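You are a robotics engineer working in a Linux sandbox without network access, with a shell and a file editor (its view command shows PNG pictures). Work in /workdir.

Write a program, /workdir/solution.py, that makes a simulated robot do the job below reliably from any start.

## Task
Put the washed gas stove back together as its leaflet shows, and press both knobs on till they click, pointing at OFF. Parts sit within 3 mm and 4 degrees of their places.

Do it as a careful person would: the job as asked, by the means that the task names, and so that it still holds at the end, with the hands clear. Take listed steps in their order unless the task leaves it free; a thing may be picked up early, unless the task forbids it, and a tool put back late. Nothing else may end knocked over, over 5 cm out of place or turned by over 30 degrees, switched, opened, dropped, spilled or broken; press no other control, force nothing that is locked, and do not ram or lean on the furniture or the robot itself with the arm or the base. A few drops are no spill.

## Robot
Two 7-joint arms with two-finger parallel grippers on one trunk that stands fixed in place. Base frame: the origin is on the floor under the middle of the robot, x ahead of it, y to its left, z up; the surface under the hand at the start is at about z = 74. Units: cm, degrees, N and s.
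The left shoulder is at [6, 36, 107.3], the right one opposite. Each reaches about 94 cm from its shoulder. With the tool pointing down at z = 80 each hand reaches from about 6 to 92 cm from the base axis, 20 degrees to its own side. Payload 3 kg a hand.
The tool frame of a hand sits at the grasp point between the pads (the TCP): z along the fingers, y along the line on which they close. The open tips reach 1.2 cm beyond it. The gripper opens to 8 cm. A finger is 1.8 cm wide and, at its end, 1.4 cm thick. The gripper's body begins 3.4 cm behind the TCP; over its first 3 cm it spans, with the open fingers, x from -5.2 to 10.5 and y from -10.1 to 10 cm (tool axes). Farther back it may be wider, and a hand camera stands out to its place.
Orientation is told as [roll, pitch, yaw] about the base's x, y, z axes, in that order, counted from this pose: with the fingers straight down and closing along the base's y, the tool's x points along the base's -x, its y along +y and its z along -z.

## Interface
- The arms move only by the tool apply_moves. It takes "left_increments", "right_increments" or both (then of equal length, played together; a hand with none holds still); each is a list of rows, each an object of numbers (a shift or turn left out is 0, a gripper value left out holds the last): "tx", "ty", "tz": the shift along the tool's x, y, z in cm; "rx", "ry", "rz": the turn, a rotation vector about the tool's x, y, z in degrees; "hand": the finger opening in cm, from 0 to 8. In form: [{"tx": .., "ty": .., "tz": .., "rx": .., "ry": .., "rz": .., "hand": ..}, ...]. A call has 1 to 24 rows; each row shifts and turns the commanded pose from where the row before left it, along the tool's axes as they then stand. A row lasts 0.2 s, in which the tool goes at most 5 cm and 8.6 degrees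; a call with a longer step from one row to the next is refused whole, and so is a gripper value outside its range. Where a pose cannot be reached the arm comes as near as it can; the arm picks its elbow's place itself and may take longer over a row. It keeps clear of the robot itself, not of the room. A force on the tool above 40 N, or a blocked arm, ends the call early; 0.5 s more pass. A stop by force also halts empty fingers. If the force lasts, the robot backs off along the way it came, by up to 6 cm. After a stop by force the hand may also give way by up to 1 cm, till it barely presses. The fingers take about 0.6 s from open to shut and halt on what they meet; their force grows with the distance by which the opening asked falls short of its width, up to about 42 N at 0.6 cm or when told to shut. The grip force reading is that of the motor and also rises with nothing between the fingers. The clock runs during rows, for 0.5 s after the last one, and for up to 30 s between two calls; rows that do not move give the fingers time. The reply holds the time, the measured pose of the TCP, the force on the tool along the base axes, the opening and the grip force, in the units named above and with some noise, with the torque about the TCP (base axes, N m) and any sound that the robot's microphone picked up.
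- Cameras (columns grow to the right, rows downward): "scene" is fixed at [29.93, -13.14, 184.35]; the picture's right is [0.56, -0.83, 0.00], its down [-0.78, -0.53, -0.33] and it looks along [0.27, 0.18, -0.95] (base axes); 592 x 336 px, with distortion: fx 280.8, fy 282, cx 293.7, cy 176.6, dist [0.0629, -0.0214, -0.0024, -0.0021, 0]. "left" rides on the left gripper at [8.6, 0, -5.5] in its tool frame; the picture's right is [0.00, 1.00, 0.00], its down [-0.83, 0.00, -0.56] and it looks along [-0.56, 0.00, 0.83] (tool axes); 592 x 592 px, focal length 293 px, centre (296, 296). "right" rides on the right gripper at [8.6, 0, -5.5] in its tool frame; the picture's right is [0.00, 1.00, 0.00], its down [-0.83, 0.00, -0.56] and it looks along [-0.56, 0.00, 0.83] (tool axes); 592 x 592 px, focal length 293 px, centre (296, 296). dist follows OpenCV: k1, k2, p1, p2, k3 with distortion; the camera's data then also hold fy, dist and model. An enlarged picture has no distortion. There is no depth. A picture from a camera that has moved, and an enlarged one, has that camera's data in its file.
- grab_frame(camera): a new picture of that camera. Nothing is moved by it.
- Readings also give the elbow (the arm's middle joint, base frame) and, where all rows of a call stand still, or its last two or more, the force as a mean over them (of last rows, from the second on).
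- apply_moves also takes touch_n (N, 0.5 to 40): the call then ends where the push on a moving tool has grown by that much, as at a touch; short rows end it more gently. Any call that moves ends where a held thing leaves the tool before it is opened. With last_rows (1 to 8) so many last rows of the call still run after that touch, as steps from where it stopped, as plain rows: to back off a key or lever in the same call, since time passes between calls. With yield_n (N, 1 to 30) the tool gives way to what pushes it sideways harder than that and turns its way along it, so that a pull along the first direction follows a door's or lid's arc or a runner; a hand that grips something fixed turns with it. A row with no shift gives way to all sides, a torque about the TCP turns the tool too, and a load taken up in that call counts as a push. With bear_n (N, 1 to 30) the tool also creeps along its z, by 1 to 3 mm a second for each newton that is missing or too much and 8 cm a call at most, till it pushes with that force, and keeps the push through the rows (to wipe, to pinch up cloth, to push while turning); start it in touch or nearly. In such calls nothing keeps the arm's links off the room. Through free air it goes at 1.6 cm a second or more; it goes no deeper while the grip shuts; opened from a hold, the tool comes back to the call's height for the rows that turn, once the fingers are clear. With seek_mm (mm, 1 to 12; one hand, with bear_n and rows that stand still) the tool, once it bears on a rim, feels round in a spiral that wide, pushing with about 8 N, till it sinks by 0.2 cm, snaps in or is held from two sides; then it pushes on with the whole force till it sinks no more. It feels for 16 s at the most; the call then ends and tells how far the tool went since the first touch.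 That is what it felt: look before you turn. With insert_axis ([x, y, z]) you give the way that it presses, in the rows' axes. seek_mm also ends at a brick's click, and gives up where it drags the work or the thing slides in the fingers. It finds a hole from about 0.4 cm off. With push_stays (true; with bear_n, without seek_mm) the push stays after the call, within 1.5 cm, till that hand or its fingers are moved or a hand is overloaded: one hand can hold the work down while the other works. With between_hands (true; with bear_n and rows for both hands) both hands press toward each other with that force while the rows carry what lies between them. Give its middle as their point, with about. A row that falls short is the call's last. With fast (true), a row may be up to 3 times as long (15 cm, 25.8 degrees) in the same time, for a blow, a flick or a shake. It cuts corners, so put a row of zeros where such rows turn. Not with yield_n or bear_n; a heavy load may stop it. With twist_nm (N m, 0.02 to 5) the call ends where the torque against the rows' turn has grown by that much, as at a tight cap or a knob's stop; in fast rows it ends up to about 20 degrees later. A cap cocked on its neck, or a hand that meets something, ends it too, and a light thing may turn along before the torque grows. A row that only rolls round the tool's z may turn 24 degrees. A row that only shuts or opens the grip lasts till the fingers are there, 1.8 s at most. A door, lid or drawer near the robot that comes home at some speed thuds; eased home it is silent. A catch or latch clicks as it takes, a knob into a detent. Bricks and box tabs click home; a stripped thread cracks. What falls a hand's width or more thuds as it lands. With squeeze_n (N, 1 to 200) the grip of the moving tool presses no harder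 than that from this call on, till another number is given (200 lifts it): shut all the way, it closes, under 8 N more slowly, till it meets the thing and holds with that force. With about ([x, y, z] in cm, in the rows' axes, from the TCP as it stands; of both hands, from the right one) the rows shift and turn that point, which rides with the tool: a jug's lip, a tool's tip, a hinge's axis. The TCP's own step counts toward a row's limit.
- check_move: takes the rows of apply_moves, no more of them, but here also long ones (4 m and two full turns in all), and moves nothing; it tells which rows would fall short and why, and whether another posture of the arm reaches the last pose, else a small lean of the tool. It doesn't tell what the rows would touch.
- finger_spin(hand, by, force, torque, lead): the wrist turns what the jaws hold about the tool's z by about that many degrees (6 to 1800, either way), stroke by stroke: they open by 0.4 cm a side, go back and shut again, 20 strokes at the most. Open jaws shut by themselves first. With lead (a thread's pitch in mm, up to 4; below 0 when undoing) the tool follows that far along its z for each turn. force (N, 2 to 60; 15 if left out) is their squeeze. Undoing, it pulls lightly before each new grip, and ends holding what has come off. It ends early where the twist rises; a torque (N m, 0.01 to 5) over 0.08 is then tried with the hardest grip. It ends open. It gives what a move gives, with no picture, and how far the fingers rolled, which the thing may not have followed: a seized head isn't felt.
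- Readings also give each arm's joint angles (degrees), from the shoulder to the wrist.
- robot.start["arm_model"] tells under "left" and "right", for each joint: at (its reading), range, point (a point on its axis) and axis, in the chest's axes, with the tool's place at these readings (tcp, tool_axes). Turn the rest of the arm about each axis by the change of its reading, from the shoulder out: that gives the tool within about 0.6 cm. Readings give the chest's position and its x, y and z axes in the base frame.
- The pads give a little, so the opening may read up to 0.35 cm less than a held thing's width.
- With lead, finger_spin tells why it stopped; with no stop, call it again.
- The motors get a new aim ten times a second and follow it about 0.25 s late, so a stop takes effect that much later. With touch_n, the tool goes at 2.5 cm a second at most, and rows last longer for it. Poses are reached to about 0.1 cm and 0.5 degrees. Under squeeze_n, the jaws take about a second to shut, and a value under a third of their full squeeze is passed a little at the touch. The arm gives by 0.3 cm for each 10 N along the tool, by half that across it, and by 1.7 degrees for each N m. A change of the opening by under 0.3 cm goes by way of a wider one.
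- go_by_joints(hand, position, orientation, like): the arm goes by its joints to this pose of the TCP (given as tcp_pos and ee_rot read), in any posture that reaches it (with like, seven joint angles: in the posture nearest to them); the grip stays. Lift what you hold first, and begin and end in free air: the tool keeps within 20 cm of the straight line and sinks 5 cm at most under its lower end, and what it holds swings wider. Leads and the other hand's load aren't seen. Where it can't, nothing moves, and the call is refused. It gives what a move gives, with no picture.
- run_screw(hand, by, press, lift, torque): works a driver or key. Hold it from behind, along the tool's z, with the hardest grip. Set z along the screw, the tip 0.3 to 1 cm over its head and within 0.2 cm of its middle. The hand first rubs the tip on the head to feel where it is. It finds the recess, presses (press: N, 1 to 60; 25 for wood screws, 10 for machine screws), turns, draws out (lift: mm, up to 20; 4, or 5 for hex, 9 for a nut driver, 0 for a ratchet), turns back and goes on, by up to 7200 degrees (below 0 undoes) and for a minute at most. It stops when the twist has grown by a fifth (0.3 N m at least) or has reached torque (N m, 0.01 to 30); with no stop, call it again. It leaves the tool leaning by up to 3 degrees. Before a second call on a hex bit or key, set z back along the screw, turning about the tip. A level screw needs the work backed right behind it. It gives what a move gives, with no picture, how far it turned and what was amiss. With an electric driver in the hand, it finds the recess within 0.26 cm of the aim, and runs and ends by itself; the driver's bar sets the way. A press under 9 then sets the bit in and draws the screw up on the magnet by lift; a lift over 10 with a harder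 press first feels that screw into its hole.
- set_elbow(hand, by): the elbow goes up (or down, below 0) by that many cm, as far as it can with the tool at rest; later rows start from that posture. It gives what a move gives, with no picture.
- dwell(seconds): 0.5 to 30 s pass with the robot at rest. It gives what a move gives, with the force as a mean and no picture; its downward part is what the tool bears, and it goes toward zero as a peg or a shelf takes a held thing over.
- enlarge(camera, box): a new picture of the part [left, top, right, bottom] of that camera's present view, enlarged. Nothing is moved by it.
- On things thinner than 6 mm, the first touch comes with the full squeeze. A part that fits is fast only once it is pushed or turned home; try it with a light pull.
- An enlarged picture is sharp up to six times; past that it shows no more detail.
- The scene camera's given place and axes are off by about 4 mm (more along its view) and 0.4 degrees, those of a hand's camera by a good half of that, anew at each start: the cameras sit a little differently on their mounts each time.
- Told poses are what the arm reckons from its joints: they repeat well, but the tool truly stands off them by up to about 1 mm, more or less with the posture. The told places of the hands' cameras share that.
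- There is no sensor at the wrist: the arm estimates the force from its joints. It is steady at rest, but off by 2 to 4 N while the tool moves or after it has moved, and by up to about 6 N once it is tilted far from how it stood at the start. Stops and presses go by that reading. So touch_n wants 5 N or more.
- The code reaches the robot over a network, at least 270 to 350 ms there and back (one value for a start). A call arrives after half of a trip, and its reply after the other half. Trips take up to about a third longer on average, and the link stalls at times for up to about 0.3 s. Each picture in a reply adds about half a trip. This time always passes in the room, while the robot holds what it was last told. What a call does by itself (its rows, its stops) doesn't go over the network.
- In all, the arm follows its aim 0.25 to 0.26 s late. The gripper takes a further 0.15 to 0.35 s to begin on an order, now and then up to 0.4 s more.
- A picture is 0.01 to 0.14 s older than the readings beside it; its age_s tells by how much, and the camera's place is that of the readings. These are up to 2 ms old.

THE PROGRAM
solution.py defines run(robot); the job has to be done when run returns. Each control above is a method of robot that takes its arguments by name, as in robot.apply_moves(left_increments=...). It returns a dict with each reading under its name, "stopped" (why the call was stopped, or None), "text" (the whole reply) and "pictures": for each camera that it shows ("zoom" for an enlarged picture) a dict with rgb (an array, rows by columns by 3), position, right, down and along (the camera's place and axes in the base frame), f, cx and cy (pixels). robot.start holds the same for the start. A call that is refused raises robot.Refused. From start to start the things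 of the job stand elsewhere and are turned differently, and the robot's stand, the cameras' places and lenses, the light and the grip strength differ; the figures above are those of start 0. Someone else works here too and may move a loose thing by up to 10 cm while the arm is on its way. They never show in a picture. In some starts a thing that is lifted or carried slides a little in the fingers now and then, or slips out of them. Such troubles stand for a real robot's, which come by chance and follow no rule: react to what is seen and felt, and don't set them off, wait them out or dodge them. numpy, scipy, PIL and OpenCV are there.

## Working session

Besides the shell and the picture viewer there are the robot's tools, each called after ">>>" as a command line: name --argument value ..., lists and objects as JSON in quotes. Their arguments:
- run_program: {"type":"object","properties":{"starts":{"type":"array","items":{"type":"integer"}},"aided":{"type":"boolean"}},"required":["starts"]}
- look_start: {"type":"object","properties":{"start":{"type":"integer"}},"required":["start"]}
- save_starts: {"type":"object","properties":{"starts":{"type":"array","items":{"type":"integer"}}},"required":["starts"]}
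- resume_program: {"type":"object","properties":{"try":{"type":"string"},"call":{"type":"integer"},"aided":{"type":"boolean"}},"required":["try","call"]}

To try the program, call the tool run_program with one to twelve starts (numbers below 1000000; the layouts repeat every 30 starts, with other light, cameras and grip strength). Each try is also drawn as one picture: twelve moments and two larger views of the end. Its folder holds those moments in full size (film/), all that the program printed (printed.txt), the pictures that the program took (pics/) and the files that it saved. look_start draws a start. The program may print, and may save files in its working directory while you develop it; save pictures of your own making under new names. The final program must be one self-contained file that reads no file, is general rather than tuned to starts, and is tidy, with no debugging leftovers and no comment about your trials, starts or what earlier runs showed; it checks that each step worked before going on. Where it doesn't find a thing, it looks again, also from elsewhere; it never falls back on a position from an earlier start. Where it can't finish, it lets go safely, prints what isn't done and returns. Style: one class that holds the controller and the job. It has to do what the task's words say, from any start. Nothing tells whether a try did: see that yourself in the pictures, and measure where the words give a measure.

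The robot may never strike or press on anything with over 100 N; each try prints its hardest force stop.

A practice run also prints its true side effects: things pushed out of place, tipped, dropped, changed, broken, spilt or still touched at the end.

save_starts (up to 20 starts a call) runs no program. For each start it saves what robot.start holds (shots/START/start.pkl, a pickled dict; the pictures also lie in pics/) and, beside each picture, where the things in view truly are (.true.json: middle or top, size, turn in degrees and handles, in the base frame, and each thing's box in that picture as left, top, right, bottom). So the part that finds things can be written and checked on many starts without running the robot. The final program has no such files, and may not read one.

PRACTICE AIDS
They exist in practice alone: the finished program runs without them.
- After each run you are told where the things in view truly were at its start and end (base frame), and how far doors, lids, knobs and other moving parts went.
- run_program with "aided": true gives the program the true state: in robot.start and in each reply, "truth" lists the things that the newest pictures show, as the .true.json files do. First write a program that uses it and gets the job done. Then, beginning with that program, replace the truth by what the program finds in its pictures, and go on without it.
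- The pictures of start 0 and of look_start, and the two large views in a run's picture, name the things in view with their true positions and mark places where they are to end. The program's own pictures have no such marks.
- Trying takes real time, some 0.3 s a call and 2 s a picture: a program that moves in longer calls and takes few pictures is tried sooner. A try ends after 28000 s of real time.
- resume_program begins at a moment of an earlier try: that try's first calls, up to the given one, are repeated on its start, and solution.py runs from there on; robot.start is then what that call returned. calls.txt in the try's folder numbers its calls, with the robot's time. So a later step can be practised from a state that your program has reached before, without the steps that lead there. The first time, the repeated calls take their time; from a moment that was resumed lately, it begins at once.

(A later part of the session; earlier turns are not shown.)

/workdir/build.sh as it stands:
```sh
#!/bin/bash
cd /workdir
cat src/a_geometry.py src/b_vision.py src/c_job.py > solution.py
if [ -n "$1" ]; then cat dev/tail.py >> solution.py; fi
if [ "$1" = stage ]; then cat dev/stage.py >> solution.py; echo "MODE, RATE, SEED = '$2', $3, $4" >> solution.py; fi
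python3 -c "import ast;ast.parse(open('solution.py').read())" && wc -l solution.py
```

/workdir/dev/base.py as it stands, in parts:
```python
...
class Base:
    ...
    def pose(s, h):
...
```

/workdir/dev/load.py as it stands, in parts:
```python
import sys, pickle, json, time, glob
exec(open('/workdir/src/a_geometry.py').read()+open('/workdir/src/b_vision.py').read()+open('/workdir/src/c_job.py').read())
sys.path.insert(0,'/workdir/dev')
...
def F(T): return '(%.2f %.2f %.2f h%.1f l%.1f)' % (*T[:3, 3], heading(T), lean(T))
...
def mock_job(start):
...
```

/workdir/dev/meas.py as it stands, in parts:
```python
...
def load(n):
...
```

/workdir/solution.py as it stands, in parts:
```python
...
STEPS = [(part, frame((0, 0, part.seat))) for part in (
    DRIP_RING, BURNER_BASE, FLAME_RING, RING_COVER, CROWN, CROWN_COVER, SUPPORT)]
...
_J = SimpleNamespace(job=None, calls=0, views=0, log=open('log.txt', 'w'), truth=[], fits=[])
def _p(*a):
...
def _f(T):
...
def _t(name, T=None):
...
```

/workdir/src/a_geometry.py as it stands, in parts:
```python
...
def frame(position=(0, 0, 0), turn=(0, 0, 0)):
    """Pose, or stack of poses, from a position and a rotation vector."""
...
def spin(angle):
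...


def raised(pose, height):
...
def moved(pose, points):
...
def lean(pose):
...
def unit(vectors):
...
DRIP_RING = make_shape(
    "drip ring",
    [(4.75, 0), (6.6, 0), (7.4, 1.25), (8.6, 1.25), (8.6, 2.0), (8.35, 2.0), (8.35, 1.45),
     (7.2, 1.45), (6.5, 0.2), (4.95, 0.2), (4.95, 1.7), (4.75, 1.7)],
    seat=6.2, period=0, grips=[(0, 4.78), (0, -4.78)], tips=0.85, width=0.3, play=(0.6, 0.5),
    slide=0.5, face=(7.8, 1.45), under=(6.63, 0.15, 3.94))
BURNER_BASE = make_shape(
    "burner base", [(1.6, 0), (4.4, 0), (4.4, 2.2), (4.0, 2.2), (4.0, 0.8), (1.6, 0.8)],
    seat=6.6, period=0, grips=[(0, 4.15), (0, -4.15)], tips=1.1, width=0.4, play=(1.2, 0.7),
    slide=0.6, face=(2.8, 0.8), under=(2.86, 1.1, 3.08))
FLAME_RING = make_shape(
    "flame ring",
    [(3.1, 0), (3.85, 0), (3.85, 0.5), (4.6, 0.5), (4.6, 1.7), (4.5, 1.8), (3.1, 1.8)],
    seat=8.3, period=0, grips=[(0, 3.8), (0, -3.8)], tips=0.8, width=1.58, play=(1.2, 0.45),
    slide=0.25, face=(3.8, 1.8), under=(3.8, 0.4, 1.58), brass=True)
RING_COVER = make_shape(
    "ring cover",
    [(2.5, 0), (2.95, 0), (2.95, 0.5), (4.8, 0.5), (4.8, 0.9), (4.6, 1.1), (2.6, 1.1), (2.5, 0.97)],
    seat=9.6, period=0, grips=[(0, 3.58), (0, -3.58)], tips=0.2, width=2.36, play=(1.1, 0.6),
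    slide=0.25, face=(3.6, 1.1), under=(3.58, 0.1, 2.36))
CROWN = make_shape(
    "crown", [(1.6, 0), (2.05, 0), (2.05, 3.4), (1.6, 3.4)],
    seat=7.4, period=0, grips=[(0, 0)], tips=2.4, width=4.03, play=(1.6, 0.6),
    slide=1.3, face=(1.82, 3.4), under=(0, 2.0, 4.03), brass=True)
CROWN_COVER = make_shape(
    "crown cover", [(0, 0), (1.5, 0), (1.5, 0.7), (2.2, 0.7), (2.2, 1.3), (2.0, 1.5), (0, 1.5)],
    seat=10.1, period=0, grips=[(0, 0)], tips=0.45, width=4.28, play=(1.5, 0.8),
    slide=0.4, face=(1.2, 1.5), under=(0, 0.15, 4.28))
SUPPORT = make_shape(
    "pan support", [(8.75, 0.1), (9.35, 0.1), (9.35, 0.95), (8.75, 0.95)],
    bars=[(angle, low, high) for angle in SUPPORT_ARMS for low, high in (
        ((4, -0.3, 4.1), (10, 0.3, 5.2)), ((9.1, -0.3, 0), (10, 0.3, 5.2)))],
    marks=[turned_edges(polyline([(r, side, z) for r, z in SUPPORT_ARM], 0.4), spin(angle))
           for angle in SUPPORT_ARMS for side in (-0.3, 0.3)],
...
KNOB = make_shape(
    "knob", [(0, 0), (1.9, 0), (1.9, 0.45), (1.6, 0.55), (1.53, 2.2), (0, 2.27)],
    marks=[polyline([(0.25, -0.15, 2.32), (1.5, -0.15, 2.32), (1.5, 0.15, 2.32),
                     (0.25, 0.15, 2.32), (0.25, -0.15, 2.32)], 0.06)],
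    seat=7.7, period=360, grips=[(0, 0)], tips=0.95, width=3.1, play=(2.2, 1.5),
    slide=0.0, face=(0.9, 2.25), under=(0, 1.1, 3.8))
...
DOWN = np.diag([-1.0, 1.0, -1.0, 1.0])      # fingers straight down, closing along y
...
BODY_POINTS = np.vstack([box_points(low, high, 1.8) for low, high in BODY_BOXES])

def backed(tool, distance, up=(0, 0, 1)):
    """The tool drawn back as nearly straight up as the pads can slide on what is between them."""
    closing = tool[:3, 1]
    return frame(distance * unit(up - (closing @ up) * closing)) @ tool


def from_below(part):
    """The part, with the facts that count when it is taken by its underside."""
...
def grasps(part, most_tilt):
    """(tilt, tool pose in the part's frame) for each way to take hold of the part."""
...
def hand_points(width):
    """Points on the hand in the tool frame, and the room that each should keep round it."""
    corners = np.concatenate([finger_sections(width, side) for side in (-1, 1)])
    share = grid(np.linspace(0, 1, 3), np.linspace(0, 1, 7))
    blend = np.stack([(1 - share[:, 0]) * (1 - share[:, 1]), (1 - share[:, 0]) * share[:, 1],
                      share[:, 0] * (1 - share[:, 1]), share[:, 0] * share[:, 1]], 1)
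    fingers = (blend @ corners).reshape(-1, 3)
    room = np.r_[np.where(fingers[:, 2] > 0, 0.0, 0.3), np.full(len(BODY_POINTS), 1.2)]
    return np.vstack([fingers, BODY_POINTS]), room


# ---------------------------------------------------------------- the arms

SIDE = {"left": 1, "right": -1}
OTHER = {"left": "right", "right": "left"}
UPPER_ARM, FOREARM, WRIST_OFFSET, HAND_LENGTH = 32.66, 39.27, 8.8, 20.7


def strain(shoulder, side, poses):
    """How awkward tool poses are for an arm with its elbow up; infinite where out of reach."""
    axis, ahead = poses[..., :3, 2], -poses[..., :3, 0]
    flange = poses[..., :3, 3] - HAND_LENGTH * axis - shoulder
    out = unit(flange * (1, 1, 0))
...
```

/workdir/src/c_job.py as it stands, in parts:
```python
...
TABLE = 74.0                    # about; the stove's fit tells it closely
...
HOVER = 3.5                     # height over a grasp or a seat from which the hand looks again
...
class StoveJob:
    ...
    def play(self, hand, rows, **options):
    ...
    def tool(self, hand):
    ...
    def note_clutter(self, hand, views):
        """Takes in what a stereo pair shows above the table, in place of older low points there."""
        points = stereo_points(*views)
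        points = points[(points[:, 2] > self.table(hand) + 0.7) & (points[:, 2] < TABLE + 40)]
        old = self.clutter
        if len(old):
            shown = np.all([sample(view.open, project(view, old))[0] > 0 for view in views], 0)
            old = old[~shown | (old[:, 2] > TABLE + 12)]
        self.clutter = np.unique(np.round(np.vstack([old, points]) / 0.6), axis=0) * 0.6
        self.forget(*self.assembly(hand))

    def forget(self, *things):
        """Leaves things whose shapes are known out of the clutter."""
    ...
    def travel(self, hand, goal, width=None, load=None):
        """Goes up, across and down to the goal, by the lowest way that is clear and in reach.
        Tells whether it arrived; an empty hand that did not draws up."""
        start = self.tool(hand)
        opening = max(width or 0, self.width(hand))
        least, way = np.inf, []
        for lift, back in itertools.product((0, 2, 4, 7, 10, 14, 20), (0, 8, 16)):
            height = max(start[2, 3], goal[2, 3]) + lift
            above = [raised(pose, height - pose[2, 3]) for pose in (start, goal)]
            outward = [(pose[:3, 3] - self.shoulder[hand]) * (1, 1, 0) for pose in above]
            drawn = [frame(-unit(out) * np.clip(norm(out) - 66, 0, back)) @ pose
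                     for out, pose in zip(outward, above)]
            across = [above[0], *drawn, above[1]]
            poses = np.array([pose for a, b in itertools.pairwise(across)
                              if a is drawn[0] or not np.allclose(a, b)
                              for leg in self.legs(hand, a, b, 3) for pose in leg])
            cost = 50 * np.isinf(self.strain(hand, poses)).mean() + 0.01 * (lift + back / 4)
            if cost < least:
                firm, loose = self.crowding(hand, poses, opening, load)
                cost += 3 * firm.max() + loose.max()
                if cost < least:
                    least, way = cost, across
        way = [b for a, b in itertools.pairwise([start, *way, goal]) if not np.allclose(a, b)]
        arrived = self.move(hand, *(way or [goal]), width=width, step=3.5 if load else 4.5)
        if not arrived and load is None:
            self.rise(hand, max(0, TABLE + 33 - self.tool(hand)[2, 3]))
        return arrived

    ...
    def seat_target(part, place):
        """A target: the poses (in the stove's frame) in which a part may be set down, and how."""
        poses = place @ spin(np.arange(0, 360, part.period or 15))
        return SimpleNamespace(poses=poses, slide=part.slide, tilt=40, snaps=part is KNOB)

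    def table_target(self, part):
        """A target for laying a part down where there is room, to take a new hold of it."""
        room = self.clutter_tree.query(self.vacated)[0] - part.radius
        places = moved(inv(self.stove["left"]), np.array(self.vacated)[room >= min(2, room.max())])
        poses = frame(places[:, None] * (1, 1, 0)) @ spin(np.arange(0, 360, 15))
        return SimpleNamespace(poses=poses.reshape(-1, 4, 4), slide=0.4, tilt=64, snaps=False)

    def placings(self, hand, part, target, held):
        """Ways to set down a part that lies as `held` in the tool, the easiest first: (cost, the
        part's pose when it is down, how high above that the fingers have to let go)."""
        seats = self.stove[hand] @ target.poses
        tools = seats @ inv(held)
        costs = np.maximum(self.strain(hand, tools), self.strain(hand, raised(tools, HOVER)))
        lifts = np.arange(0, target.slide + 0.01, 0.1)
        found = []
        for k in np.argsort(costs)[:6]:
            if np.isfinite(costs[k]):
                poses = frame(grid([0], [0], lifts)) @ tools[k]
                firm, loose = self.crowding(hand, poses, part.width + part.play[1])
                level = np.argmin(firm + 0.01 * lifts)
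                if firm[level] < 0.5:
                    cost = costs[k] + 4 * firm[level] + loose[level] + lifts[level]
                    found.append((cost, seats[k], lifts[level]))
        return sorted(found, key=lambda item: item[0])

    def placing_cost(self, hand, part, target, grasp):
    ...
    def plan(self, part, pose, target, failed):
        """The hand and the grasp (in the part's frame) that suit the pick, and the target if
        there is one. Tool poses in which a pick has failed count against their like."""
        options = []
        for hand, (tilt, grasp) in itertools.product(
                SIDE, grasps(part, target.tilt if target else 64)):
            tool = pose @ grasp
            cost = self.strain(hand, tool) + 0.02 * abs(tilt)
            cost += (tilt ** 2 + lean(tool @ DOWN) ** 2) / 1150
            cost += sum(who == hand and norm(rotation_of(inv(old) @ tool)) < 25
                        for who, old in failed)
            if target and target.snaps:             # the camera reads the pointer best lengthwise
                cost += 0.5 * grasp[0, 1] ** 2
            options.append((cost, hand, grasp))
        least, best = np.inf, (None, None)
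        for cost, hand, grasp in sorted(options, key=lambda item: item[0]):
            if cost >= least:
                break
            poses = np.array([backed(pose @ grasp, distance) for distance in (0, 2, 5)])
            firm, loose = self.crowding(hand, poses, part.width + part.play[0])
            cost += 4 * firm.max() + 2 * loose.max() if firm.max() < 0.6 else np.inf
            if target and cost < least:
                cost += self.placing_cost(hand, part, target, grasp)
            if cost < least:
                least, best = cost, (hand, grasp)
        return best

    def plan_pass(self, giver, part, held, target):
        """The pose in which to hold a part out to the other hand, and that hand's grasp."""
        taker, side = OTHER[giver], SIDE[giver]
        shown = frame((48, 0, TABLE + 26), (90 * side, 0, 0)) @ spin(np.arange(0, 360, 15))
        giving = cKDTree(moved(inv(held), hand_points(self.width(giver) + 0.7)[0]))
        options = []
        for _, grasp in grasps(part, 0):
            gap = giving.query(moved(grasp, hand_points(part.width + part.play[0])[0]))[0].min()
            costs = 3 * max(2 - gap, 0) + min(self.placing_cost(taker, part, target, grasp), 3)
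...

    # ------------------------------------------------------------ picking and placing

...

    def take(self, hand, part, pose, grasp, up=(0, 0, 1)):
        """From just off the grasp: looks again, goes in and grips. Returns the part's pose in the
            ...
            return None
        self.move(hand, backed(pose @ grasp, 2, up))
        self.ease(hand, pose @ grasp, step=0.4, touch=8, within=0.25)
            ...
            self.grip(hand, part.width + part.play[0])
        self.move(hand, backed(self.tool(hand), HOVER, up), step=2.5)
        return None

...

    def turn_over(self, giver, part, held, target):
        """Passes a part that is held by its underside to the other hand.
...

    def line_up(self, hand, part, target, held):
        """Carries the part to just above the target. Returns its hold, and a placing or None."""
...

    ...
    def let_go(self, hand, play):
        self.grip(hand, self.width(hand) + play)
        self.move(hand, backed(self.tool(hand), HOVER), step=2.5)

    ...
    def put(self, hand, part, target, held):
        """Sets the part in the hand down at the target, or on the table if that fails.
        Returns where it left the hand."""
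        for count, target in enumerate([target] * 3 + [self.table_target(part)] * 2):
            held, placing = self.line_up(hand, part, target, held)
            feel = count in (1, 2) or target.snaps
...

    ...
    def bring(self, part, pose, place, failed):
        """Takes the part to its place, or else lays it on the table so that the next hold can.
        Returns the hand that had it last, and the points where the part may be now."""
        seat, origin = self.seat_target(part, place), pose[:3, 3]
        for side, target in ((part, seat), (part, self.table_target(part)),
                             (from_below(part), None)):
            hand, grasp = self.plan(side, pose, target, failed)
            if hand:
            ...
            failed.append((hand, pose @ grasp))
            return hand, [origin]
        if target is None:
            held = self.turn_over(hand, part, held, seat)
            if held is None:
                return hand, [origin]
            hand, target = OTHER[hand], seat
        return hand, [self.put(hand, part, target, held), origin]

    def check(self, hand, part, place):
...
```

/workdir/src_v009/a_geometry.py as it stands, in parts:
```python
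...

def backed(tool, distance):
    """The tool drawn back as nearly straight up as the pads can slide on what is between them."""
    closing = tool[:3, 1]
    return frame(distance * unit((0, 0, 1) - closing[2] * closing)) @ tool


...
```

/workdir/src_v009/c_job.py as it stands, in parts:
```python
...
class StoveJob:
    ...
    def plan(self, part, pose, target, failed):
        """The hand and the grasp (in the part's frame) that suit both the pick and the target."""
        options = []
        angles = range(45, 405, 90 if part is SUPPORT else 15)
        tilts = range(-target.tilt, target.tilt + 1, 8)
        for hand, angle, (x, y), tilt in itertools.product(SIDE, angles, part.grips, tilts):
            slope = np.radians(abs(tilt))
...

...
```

```bash
cd /workdir && cp -r src src_v011 && python3 - <<'E'
import re
g=open('src/a_geometry.py').read()
g=g.replace('''def backed(tool, distance, up=(0, 0, 1)):
    """The tool drawn back as nearly straight up as the pads can slide on what is between them."""
    closing = tool[:3, 1]
    return frame(distance * unit(up - (closing @ up) * closing)) @ tool
''','''def backed(tool, distance):
    """The tool drawn back as nearly straight up as the pads can slide on what is between them."""
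    closing = tool[:3, 1]
    return frame(distance * unit((0, 0, 1) - closing[2] * closing)) @ tool
''')
g=g.replace('''    return np.vstack([fingers, BODY_POINTS]), room
''','''    return np.vstack([fingers, BODY_POINTS]), room


def laid_down(part, held):
    """The most nearly upright pose in which a part that lies as `held` in the tool can touch a
    level while the hand stays clear of it. Let go there, the part topples toward its foot."""
    angles = sorted(range(-120, 121, 3), key=abs)
    poses = frame(turn=np.outer(angles, unit(held[1, :3] * (1, 1, 0))))
    poses[:, 2, 3] = -moved(poses, part.skin)[..., 2].min(1)
    points, room = hand_points(part.width + part.play[1])
    tools = poses @ inv(held)
    clear = (moved(tools, points)[..., 2] > room - 0.2).all(1) & (tools[:, 2, 2] < -0.2)
    return poses[clear.argmax()]
''')
open('src/a_geometry.py','w').write(g)

c=open('src/c_job.py').read()
c=c.replace('''        self.clutter = np.unique(np.round(np.vstack([old, points]) / 0.6), axis=0) * 0.6
''','''        points = np.unique(np.round(np.vstack([old, points]) / 0.6), axis=0) * 0.6
        company = cKDTree(points).query_ball_point(points, 6, return_length=True)
        self.clutter = points[(company >= 10) | (points[:, 2] < TABLE + 10)]
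''')
c=c.replace('''        """Takes in what a stereo pair shows above the table, in place of older low points there."""
''','''        """Takes in what a stereo pair shows above the table, in place of older low points there.
        Lone specks in mid-air are left out."""
''')
c=c.replace("return SimpleNamespace(poses=poses, slide=part.slide, tilt=40, snaps=part is KNOB)",
 "return SimpleNamespace(poses=poses, on_table=False, slide=part.slide, tilt=40,\n                               snaps=part is KNOB)")
c=c.replace("return SimpleNamespace(poses=poses.reshape(-1, 4, 4), slide=0.4, tilt=64, snaps=False)",
 "return SimpleNamespace(poses=poses.reshape(-1, 4, 4), on_table=True, slide=0.4, tilt=96,\n                               snaps=False)")
c=c.replace('''        seats = self.stove[hand] @ target.poses
        tools = seats @ inv(held)
        costs = np.maximum(self.strain(hand, tools), self.strain(hand, raised(tools, HOVER)))
''','''        attitude = laid_down(part, held) if target.on_table else np.eye(4)
        seats = self.stove[hand] @ target.poses @ attitude
        tools = seats @ inv(held)
        costs = np.maximum(self.strain(hand, tools), self.strain(hand, raised(tools, HOVER)))
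        costs += max(lean(attitude) - 21, 0) / 3
''')
c=c.replace('''        """The hand and the grasp (in the part's frame) that suit the pick, and the target if
        there is one. Tool poses in which a pick has failed count against their like."""
        options = []
        for hand, (tilt, grasp) in itertools.product(
                SIDE, grasps(part, target.tilt if target else 64)):
''','''        """The hand and the grasp (in the part's frame) that suit both the pick and the target.
        Tool poses in which a pick has failed count against their like."""
        options = []
        for hand, (tilt, grasp) in itertools.product(SIDE, grasps(part, target.tilt)):
''')
c=c.replace("if target and target.snaps:             # the camera","if target.snaps:                        # the camera")
c=c.replace('''            if target and cost < least:
                cost += self.placing_cost(hand, part, target, grasp)
''','''            if cost < least:
                placings = self.placings(hand, part, target, inv(grasp))
                cost += placings[0][0] if placings else np.inf
''')
c=re.sub(r'    def placing_cost\(.*?\n\n','',c,count=1,flags=re.S)
c=c[:c.index('    def plan_pass(')]+c[c.index('    # ------------------------------------------------------------ picking and placing'):]
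c=c[:c.index('    def turn_over(')]+c[c.index('    def line_up('):]
c=c.replace('def take(self, hand, part, pose, grasp, up=(0, 0, 1)):','def take(self, hand, part, pose, grasp):').replace(', 2, up))',', 2))').replace('HOVER, up), step','HOVER), step')
c=c.replace('''        seat, origin = self.seat_target(part, place), pose[:3, 3]
        for side, target in ((part, seat), (part, self.table_target(part)),
                             (from_below(part), None)):
''','''        seat, table = self.seat_target(part, place), self.table_target(part)
        for side, target in ((part, seat), (part, table), (from_below(part), table)):
''')
c=c.replace('''            return hand, [origin]
        if target is None:
            held = self.turn_over(hand, part, held, seat)
            if held is None:
                return hand, [origin]
            hand, target = OTHER[hand], seat
        return hand, [self.put(hand, part, target, held), origin]
''','''            return hand, [pose[:3, 3]]
        return hand, [self.put(hand, side, target, held), pose[:3, 3]]
''')
open('src/c_job.py','w').write(c)
E
diff src_v011/c_job.py src/c_job.py | head -150
cat > dev/tip.py <<'E'
exec(open('/workdir/dev/load.py').read())
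j=mock_job(3); st=frame((66,-4,74)); j.stove={h:st for h in SIDE}
j.vacated=[np.array(p) for p in ((50,25,74),(75,24,74),(66,-30,74))]
rng=np.random.default_rng(1)
for part,tips in ((KNOB,(101,180)),(CROWN,(90,180)),(CROWN_COVER,(180,)),(RING_COVER,(180,)),(FLAME_RING,(180,)),(BURNER_BASE,(180,)),(DRIP_RING,(180,)),(SUPPORT,(180,))):
  for tip in tips:
    for k in range(5 if tip<180 else 2):
        a=spin(rng.uniform(0,360))@frame(turn=(0,tip,0))@spin(rng.uniform(0,360))
        a[:3,3]=(rng.uniform(40,80),rng.choice([-1,1])*rng.uniform(26,42)-4,74-moved(a,part.skin)[:,2].min())
        t=time.time()
        seat,table=j.seat_target(part,frame((0,0,part.seat))),j.table_target(part)
        for n,(side,target) in enumerate(((part,seat),(part,table),(from_below(part),table))):
            hand,grasp=j.plan(side,a,target,[])
            if hand: break
        if hand:
            pl=j.placings(hand,side,target,inv(grasp))[0]
            print(part.name,F(a),n,hand,'pick',F(a@grasp@DOWN),'place',F(pl[1]@grasp@DOWN),'part lean %.0f'%lean(pl[1]),'lift',pl[2],'%.1fs'%(time.time()-t))
        else: print(part.name,F(a),'NONE','%.1fs'%(time.time()-t))
E
python3 dev/tip.py
```

```text
138c138,139
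<         """Takes in what a stereo pair shows above the table, in place of older low points there."""
---
>         """Takes in what a stereo pair shows above the table, in place of older low points there.
>         Lone specks in mid-air are left out."""
145c146,148
<         self.clutter = np.unique(np.round(np.vstack([old, points]) / 0.6), axis=0) * 0.6
---
>         points = np.unique(np.round(np.vstack([old, points]) / 0.6), axis=0) * 0.6
>         company = cKDTree(points).query_ball_point(points, 6, return_length=True)
>         self.clutter = points[(company >= 10) | (points[:, 2] < TABLE + 10)]
430c433,434
<         return SimpleNamespace(poses=poses, slide=part.slide, tilt=40, snaps=part is KNOB)
---
>         return SimpleNamespace(poses=poses, on_table=False, slide=part.slide, tilt=40,
>                                snaps=part is KNOB)
437c441,442
<         return SimpleNamespace(poses=poses.reshape(-1, 4, 4), slide=0.4, tilt=64, snaps=False)
---
>         return SimpleNamespace(poses=poses.reshape(-1, 4, 4), on_table=True, slide=0.4, tilt=96,
>                                snaps=False)
442c447,448
<         seats = self.stove[hand] @ target.poses
---
>         attitude = laid_down(part, held) if target.on_table else np.eye(4)
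>         seats = self.stove[hand] @ target.poses @ attitude
444a451
>         costs += max(lean(attitude) - 21, 0) / 3
457,460d463
<     def placing_cost(self, hand, part, target, grasp):
<         placings = self.placings(hand, part, target, inv(grasp))
<         return placings[0][0] if placings else np.inf
< 
462,463c465,466
<         """The hand and the grasp (in the part's frame) that suit the pick, and the target if
<         there is one. Tool poses in which a pick has failed count against their like."""
---
>         """The hand and the grasp (in the part's frame) that suit both the pick and the target.
>         Tool poses in which a pick has failed count against their like."""
465,466c468
<         for hand, (tilt, grasp) in itertools.product(
<                 SIDE, grasps(part, target.tilt if target else 64)):
---
>         for hand, (tilt, grasp) in itertools.product(SIDE, grasps(part, target.tilt)):
472c474
<             if target and target.snaps:             # the camera reads the pointer best lengthwise
---
>             if target.snaps:                        # the camera reads the pointer best lengthwise
482,483c484,486
<             if target and cost < least:
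<                 cost += self.placing_cost(hand, part, target, grasp)
---
>             if cost < least:
>                 placings = self.placings(hand, part, target, inv(grasp))
>                 cost += placings[0][0] if placings else np.inf
488,501d490
<     def plan_pass(self, giver, part, held, target):
<         """The pose in which to hold a part out to the other hand, and that hand's grasp."""
<         taker, side = OTHER[giver], SIDE[giver]
<         shown = frame((48, 0, TABLE + 26), (90 * side, 0, 0)) @ spin(np.arange(0, 360, 15))
<         giving = cKDTree(moved(inv(held), hand_points(self.width(giver) + 0.7)[0]))
<         options = []
<         for _, grasp in grasps(part, 0):
<             gap = giving.query(moved(grasp, hand_points(part.width + part.play[0])[0]))[0].min()
<             costs = 3 * max(2 - gap, 0) + min(self.placing_cost(taker, part, target, grasp), 3)
<             for hand, tools in ((giver, shown @ inv(held)), (taker, shown @ grasp)):
<                 costs = costs + self.strain(hand, tools) + 0.3 * (1 - tools[:, 2, 0])
<             options.append((costs.min(), shown[costs.argmin()], grasp))
<         return min(options, key=lambda item: item[0])[1:]
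< 
507c496
<     def take(self, hand, part, pose, grasp, up=(0, 0, 1)):
---
>     def take(self, hand, part, pose, grasp):
516c505
<         self.move(hand, backed(pose @ grasp, 2, up))
---
>         self.move(hand, backed(pose @ grasp, 2))
523c512
<         self.move(hand, backed(self.tool(hand), HOVER, up), step=2.5)
---
>         self.move(hand, backed(self.tool(hand), HOVER), step=2.5)
555,578d543
<     def turn_over(self, giver, part, held, target):
<         """Passes a part that is held by its underside to the other hand.
<         Returns how that hand holds it, or None if the part is not passed."""
<         taker, underside = OTHER[giver], from_below(part)
<         origin, taken = self.tool(giver), None
<         shown, grasp = self.plan_pass(giver, part, held, target)
<         up = shown[:3, 2]
<         if self.travel(giver, shown @ inv(held), load=(part, held)):
<             pose = self.tool(giver) @ self.in_hand(giver, underside, held)
<             if (self.travel(taker, backed(pose @ grasp, 14, up), part.width + part.play[0])
<                     and self.move(taker, backed(pose @ grasp, HOVER, up), step=2.5)):
<                 taken = self.take(taker, part, pose, grasp, up)
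<             if taken is not None:
<                 self.grip(giver, self.width(giver) + underside.play[1])
<                 self.move(giver, backed(self.tool(giver), 14, -up), step=2)
<                 self.park(giver)
<                 return self.in_hand(taker, part, taken)
<             self.move(taker, backed(self.tool(taker), 10, up))
<             self.park(taker)
<         if self.holds(giver, underside):
<             self.travel(giver, origin, load=(part, held))
<             self.put_down(giver)
<         return None
< 
653,655c618,619
<         seat, origin = self.seat_target(part, place), pose[:3, 3]
<         for side, target in ((part, seat), (part, self.table_target(part)),
<                              (from_below(part), None)):
---
>         seat, table = self.seat_target(part, place), self.table_target(part)
>         for side, target in ((part, seat), (part, table), (from_below(part), table)):
664,670c628,629
<             return hand, [origin]
<         if target is None:
<             held = self.turn_over(hand, part, held, seat)
<             if held is None:
<                 return hand, [origin]
<             hand, target = OTHER[hand], seat
<         return hand, [self.put(hand, part, target, held), origin]
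---
>             return hand, [pose[:3, 3]]
>         return hand, [self.put(hand, side, target, held), pose[:3, 3]]
knob (45.77 26.99 75.95 h166.4 l101.0) 1 right pick (43.61 26.83 75.53 h-176.4 l45.1) place (66.86 -29.77 76.78 h15.0 l32.0) part lean 24 lift 0.1 0.6s
knob (56.37 30.79 75.95 h90.4 l101.0) 1 left pick (54.76 31.63 75.60 h-27.6 l21.1) place (50.38 25.65 76.46 h-120.0 l56.0) part lean 24 lift 0.1 0.4s
knob (61.53 34.61 75.95 h-78.8 l101.0) 1 left pick (63.65 34.99 75.53 h10.2 l45.0) place (75.63 23.37 76.78 h-45.0 l32.0) part lean 24 lift 0.1 0.4s
knob (45.36 -36.45 75.93 h-87.6 l101.0) 1 right pick (44.65 -34.41 75.51 h108.8 l45.0) place (66.86 -29.77 76.78 h15.0 l32.0) part lean 24 lift 0.1 0.3s
knob (70.01 -37.76 75.95 h167.7 l101.0) 1 right pick (70.64 -35.69 75.53 h74.2 l45.2) place (66.86 -29.77 76.78 h15.0 l32.0) part lean 24 lift 0.1 0.5s
knob (68.99 -38.66 76.32 h-90.0 l180.0) 2 right pick (68.99 -38.66 76.35 h96.9 l56.0) place (65.97 -30.01 75.94 h15.0 l28.0) part lean 96 lift 0.1 3.3s
knob (78.80 -31.85 76.32 h0.0 l180.0) 2 right pick (78.80 -31.85 76.35 h-138.2 l56.0) place (65.97 -30.01 75.94 h15.0 l28.0) part lean 96 lift 0.1 2.7s
crown (64.52 36.68 76.05 h144.1 l90.0) 1 left pick (61.86 34.07 76.05 h-137.6 l42.3) place (75.67 23.61 78.07 h-30.0 l36.0) part lean 12 lift 0.0 0.4s
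crown (58.37 -40.26 76.05 h-155.5 l90.0) 0 right pick (62.03 -39.33 76.05 h12.1 l50.2) place (66.00 -4.00 85.17 h45.0 l40.0) part lean 0 lift 0.8 0.1s
crown (50.40 -43.44 76.05 h160.4 l90.0) 0 right pick (52.67 -46.45 76.05 h-51.4 l50.1) place (66.00 -4.00 85.17 h45.0 l40.0) part lean 0 lift 0.8 0.1s
crown (70.12 -43.11 76.05 h7.3 l90.0) 1 right pick (66.57 -43.33 76.05 h4.3 l26.3) place (66.00 -30.00 77.56 h-120.0 l64.0) part lean 0 lift 0.1 0.4s
crown (47.66 -42.84 76.05 h169.3 l90.0) 0 right pick (46.13 -46.28 76.05 h-114.8 l50.0) place (66.00 -4.00 85.17 h45.0 l40.0) part lean 0 lift 0.8 0.1s
crown (74.21 36.02 77.40 h0.0 l180.0) 2 left pick (74.21 36.02 77.39 h-20.5 l32.0) place (50.01 25.01 76.39 h-120.0 l52.0) part lean 96 lift 0.0 4.0s
crown (40.28 32.33 77.40 h0.0 l180.0) 2 left pick (40.28 32.33 77.39 h-78.8 l32.0) place (50.01 25.01 76.39 h-120.0 l52.0) part lean 96 lift 0.0 3.3s
crown cover (51.28 -40.23 75.50 h0.0 l180.0) 2 right pick (51.28 -40.23 75.47 h93.4 l48.0) place (66.03 -29.99 76.41 h15.0 l30.0) part lean 102 lift 0.0 2.9s
crown cover (46.02 -37.72 75.50 h0.0 l180.0) 2 right pick (46.02 -37.72 75.47 h92.9 l48.0) place (66.03 -29.99 76.42 h15.0 l30.0) part lean 102 lift 0.0 2.8s
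ring cover (63.58 32.78 75.10 h-90.0 l180.0) 2 left pick (62.06 29.53 75.48 h-25.1 l24.0) place (46.44 25.56 78.68 h-105.0 l72.0) part lean 84 lift 0.0 6.0s
ring cover (75.42 -40.57 75.10 h-90.0 l180.0) 2 right pick (76.54 -43.97 75.48 h18.2 l24.0) place (62.44 -29.44 78.68 h-105.0 l72.0) part lean 84 lift 0.0 5.1s
flame ring (48.47 23.00 75.80 h0.0 l180.0) 2 left pick (44.94 21.60 75.78 h-68.3 l24.0) place (46.33 26.00 78.50 h-105.0 l72.0) part lean 84 lift 0.1 8.0s
flame ring (55.01 27.07 75.80 h-90.0 l180.0) 2 left pick (53.89 23.43 75.78 h-17.0 l24.0) place (46.33 26.00 78.49 h-105.0 l72.0) part lean 84 lift 0.1 7.9s
burner base (55.85 26.20 76.20 h90.0 l180.0) 2 left pick (53.16 25.24 76.49 h-70.4 l32.0) place (47.16 25.47 78.23 h-105.0 l70.0) part lean 78 lift 0.1 9.4s
burner base (65.33 -36.09 76.20 h-90.0 l180.0) 2 right pick (65.75 -38.92 76.49 h8.5 l32.0) place (63.16 -29.53 78.23 h-105.0 l70.0) part lean 78 lift 0.1 6.6s
drip ring (57.25 32.11 76.00 h0.0 l180.0) 2 left pick (55.06 25.86 75.53 h-19.3 l24.0) place (43.37 25.46 82.25 h-90.0 l78.0) part lean 78 lift 0.0 5.9s
drip ring (61.75 25.14 76.00 h-90.0 l180.0) 2 left pick (57.37 20.16 75.53 h-41.3 l24.0) place (43.37 25.46 82.25 h-90.0 l78.0) part lean 78 lift 0.0 5.0s
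pan support (50.27 -34.12 79.20 h91.8 l180.0) 2 right pick (59.30 -33.96 79.07 h91.1 l40.0) place (57.31 -27.55 82.34 h-105.0 l77.0) part lean 63 lift 0.0 1.0s
pan support (45.15 -36.02 79.20 h0.0 l180.0) 2 right pick (53.43 -32.42 79.07 h113.5 l40.0) place (57.31 -27.55 82.34 h-105.0 l77.0) part lean 63 lift 0.0 1.0s
```

```bash
cd /workdir && python3 - <<'E'
c=open('src/c_job.py').read()
old=c[c.index('    def table_target('):c.index('    def placings(')]
new='''    def table_target(self, part, point):
        """A target for laying a part down where there is room near a point, to take it anew."""
        room = self.clutter_tree.query(self.vacated)[0] - part.radius
        places = np.array(self.vacated)[room >= min(2, room.max())]
        places = moved(inv(self.stove["left"]), places[np.argsort(norm(places - point, axis=1))[:2]])
        poses = frame(places[:, None] * (1, 1, 0)) @ spin(np.arange(0, 360, 15))
        return SimpleNamespace(poses=poses.reshape(-1, 4, 4), on_table=True, slide=0.4, tilt=96,
                               snaps=False)

'''
c=c.replace(old,new)
c=c.replace('''        for count, target in enumerate([target] * 3 + [self.table_target(part)] * 2):
''','''        table = self.table_target(part, self.tool(hand)[:3, 3])
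        for count, target in enumerate([target] * 3 + [table] * 2):
''')
c=c.replace("self.seat_target(part, place), self.table_target(part)","self.seat_target(part, place), self.table_target(part, pose[:3, 3])")
open('src/c_job.py','w').write(c)
E
cat > dev/flip.py <<'E'


# ======== development only: staged turning over
_laid = laid_down
def laid_down(part, held):
    if not _J.job.invert: return _laid(part, held)
    poses = frame(turn=np.outer(sorted(range(-180, 181, 3), key=lambda a: -abs(a)), unit(held[1, :3] * (1, 1, 0))))
    poses[:, 2, 3] = -moved(poses, part.skin)[..., 2].min(1) + (1.5 if part.radius > 3 else 0)
    points, room = hand_points(part.width + part.play[1])
    tools = poses @ inv(held)
    clear = (moved(tools, points)[..., 2] > room - 0.2).all(1) & (tools[:, 2, 2] < 0.05)
    return poses[clear.argmax()]
class Flipped(Dev):
    invert = False
    def placings(self, hand, part, target, held):
        if not target.on_table and (self.invert or part is not KNOB): return []
        r = super().placings(hand, part, target, held)
        if self.invert: r = [(c - max(lean(s) - 21, 0) / 3 + max(159 - lean(s), 0) / 3, s, l) for c, s, l in r]
        return r
    def fit_part(self, part, place):
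        traces = []
        try:
            for invert, done in ((True, lambda p: lean(p) > 170), (False, lambda p: lean(p) < (120 if part is KNOB else 5))):
                failed = []
                for k in range(5):
                    pose = self.find(part, traces)
                    if pose is None: _p('STAGED lost', part.name); return
                    _p('STAGED', 'invert' if invert else 'restore', part.name, _f(pose), _t(part.name, pose))
                    if not traces: self.vacated.append(pose[:3, 3])
                    self.forget((part, pose))
                    if done(pose) or k == (2 if invert else 4): break
                    self.invert = invert
                    hand, traces = self.bring(part, pose, place, failed)
                    self.invert = False
            if part is KNOB:
                self.pre = traces
                super().fit_part(part, place)
        except RuntimeError as e:
            _p('STAGED trouble', e)
    pre = None
    def find(self, part, traces):
        if self.pre and not traces: traces, self.pre = self.pre, None
        return super().find(part, traces)
    def run(self):
        key = min(range(len(PLANS)), key=lambda i: norm(np.subtract(PLANS[i][0], self.robot.start['left_tcp_pos'])))
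        STEPS[:] = [STEPS[i] for i in PLANS[key][1]]
        super().run()
Dev = Flipped
E
cat > dev/bflip.sh <<'E'
#!/bin/bash
# dev/bflip.sh "start:steps" ...
cd /workdir; ./build.sh dev; cat dev/flip.py >> solution.py
python3 - "$@" <<'P' >> solution.py
import sys,pickle
print('PLANS =',[(list(map(float,pickle.load(open(f'shots/{a.split(":")[0]}/start.pkl','rb'))['left_tcp_pos'])),list(map(int,a.split(':')[1]))) for a in sys.argv[1:]])
P
tail -1 solution.py
E
chmod +x dev/bflip.sh; ls shots | tr '\n' ' '; dev/bflip.sh 3:74 7:73 9:71 12:70
```

```text
0 1 10 11 12 13 14 15 16 17 18 19 2 3 4 5 6 7 8 9 1469 solution.py
PLANS = [([53.26, 21.04, 103.8], [7, 4]), ([47.63, 33.29, 111.68], [7, 3]), ([59.99, 21.42, 101.69], [7, 1]), ([54.61, 31.93, 111.25], [7, 0])]
```

>>> run_program --starts '[3,7,9,12]' --aided true

```text
start 3: the program ran to its end; ended at 851 s after 282 calls; force stops 0; side effects: none; picture: runs/012_start3/film.png
truly, at the start (base frame, cm): drip ring middle [55.7, 25.3, 75.0], turned -87.0 degrees; burner base middle [78.4, 17.9, 75.1], turned 2.0 degrees; brass flame ring middle [76.3, 30.6, 74.9], turned 175.0 degrees; burner ring cover middle [93.3, -27.8, 74.5], turned 112.0 degrees; brass crown middle [69.6, -26.7, 75.7], turned 19.0 degrees; crown cover middle [78.9, -36.5, 74.7], turned -102.0 degrees; pan support middle [47.7, -37.3, 76.6], turned 122.0 degrees; stove knob middle [44.7, 40.6, 75.1], turned -120.0 degrees; stove knob middle [60.9, 39.1, 75.1], turned -122.0 degrees; gas stove middle [64.6, -4.0, 78.6], turned -90.0 degrees; stove leaflet middle [96.8, 2.1, 87.3], turned -90.0 degrees
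truly, at the end (base frame, cm): drip ring middle [55.7, 25.3, 75.0], turned -87.0 degrees; burner base middle [78.4, 17.9, 75.1], turned 2.0 degrees; brass flame ring middle [76.3, 30.6, 74.9], turned 175.0 degrees; burner ring cover middle [93.3, -27.8, 74.5], turned 112.0 degrees; brass crown middle [68.7, -28.8, 76.1], turned 16.0 degrees; crown cover middle [78.9, -36.5, 74.7], turned -102.0 degrees; pan support middle [47.7, -37.3, 76.6], turned 122.0 degrees; stove knob middle [44.7, 40.6, 75.1], turned -120.0 degrees; green mould lid middle [53.0, -54.5, 74.7], turned -90.0 degrees; kulfi mould middle [51.9, -65.8, 75.2], turned 164.0 degrees; pink mould lid middle [61.0, -54.5, 74.7], turned -90.0 degrees; kulfi mould middle [60.1, -65.7, 75.2], turned 161.0 degrees
Not done: crown

start 7: the program ran to its end; ended at 1261 s after 420 calls; force stops 0; side effects: none; picture: runs/012_start7/film.png
truly, at the start (base frame, cm): drip ring middle [65.4, 36.7, 75.0], turned 3.0 degrees; burner base middle [84.7, 32.9, 75.1], turned -95.0 degrees; brass flame ring middle [93.8, 47.2, 74.9], turned -76.0 degrees; burner ring cover middle [87.7, -13.1, 74.5], turned -91.0 degrees; brass crown middle [75.4, -16.5, 75.7], turned -34.0 degrees; crown cover middle [85.2, -27.5, 74.7], turned -87.0 degrees; pan support middle [58.2, -18.4, 76.6], turned -115.0 degrees; stove knob middle [66.3, 53.5, 75.1], turned 45.0 degrees; stove knob middle [82.3, 46.3, 75.1], turned 109.0 degrees; kulfi mould middle [61.9, -50.8, 75.2], turned 164.0 degrees; green mould lid middle [63.0, -39.5, 74.7], turned -90.0 degrees; kulfi mould middle [70.1, -50.7, 75.2], turned 161.0 degrees; kulfi rack middle [71.0, -68.0, 77.3], turned -90.0 degrees; pink mould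 lid middle [71.0, -39.5, 74.7], turned -90.0 degrees
truly, at the end (base frame, cm): drip ring middle [65.4, 36.7, 75.0], turned 3.0 degrees; burner base middle [84.7, 32.9, 75.1], turned -95.0 degrees; brass flame ring middle [93.8, 47.2, 74.9], turned -76.0 degrees; burner ring cover middle [44.1, -25.2, 74.5], turned -51.0 degrees; brass crown middle [75.4, -16.5, 75.7], turned -34.0 degrees; crown cover middle [85.2, -27.5, 74.7], turned -87.0 degrees; pan support middle [57.1, -18.3, 76.6], turned -122.0 degrees; stove knob middle [64.0, 21.5, 82.8], turned -92.0 degrees; stove knob middle [81.2, 49.3, 75.7], turned -165.0 degrees; kulfi mould middle [61.9, -50.8, 75.2], turned 164.0 degrees
Not done: ring cover

start 9: the program ran to its end; ended at 1746 s after 547 calls; force stops 10, the hardest at 40 N; side effects: stove bowl on the floor; stove knob inner on the floor; picture: runs/012_start9/film.png
truly, at the start (base frame, cm): drip ring middle [55.1, 23.5, 75.0], turned -115.0 degrees; burner base middle [78.9, 20.5, 75.1], turned 111.0 degrees; brass flame ring middle [84.2, 36.5, 74.9], turned 103.0 degrees; burner ring cover middle [77.1, -28.1, 74.5], turned 13.0 degrees; brass crown middle [86.9, -42.1, 75.7], turned 89.0 degrees; crown cover middle [69.8, -39.4, 74.7], turned -25.0 degrees; pan support middle [49.7, -36.8, 76.6], turned 157.0 degrees; stove knob middle [54.9, 38.7, 75.1], turned 10.0 degrees; stove knob middle [70.5, 36.3, 75.1], turned 166.0 degrees; gas stove middle [64.6, -4.0, 78.6], turned -90.0 degrees; stove leaflet middle [94.8, -10.0, 87.3], turned -90.0 degrees; pink mould lid middle [61.0, -54.5, 74.7], turned -90.0 degrees; green mould lid middle [53.0, -54.5, 74.7], turned -90.0 degrees; yellow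 mould lid middle [69.0, -54.5, 74.7], turned -90.0 degrees
truly, at the end (base frame, cm): drip ring middle [53.3, 24.2, 75.0], turned -119.0 degrees; brass flame ring middle [84.2, 36.5, 74.9], turned 103.0 degrees; burner ring cover middle [77.1, -28.1, 74.5], turned 13.0 degrees; brass crown middle [86.9, -42.1, 75.7], turned 89.0 degrees; crown cover middle [69.8, -39.4, 74.7], turned -25.0 degrees; pan support middle [49.7, -36.8, 76.6], turned 157.0 degrees; stove knob middle [54.1, 6.6, 82.8], turned -90.0 degrees; green mould lid middle [53.0, -54.5, 74.7], turned -90.0 degrees; kulfi mould middle [51.9, -65.8, 75.2], turned 164.0 degrees; pink mould lid middle [61.0, -54.5, 74.7], turned -90.0 degrees; kulfi mould middle [60.1, -65.7, 75.2], turned 161.0 degrees
Not done: burner base

start 12: the program ran to its end; ended at 1187 s after 348 calls; force stops 0; side effects: none; picture: runs/012_start12/film.png
truly, at the start (base frame, cm): drip ring middle [55.9, 22.9, 75.0], turned 98.0 degrees; burner base middle [77.5, 25.3, 75.1], turned 172.0 degrees; brass flame ring middle [90.4, 30.4, 74.9], turned 53.0 degrees; burner ring cover middle [71.4, -25.1, 74.5], turned 2.0 degrees; brass crown middle [81.3, -23.8, 75.7], turned -138.0 degrees; crown cover middle [72.1, -42.5, 74.7], turned 8.0 degrees; pan support middle [54.1, -36.0, 76.6], turned 95.0 degrees; stove knob middle [40.3, 34.1, 75.1], turned 133.0 degrees; stove knob middle [56.6, 37.3, 75.1], turned 60.0 degrees; gas stove middle [64.6, -4.0, 78.6], turned -90.0 degrees; pink mould lid middle [61.0, -54.5, 74.7], turned -90.0 degrees; yellow mould lid middle [69.0, -54.5, 74.7], turned -90.0 degrees; green mould lid middle [53.0, -54.5, 74.7], turned -90.0 degrees; stove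 leaflet middle [97.3, -4.1, 87.3], turned -90.0 degrees
truly, at the end (base frame, cm): drip ring middle [20.4, 96.9, 46.0], turned 146.0 degrees; burner base middle [77.5, 25.3, 75.1], turned 172.0 degrees; brass flame ring middle [90.4, 30.4, 74.9], turned 53.0 degrees; burner ring cover middle [71.4, -25.1, 74.5], turned 2.0 degrees; brass crown middle [81.3, -23.8, 75.7], turned -138.0 degrees; crown cover middle [72.1, -42.5, 74.7], turned 8.0 degrees; pan support middle [54.1, -36.0, 76.6], turned 95.0 degrees; stove knob middle [40.3, 34.1, 75.1], turned 133.0 degrees; stove knob middle [54.1, 6.6, 82.8], turned -90.0 degrees; green mould lid middle [53.0, -54.5, 74.7], turned -90.0 degrees; kulfi mould middle [51.9, -65.8, 75.2], turned 164.0 degrees; pink mould lid middle [61.0, -54.5, 74.7], turned -90.0 degrees; kulfi mould middle [60.1, -65.7, 75.2], turned 161.0 degrees
Not done: drip ring
```

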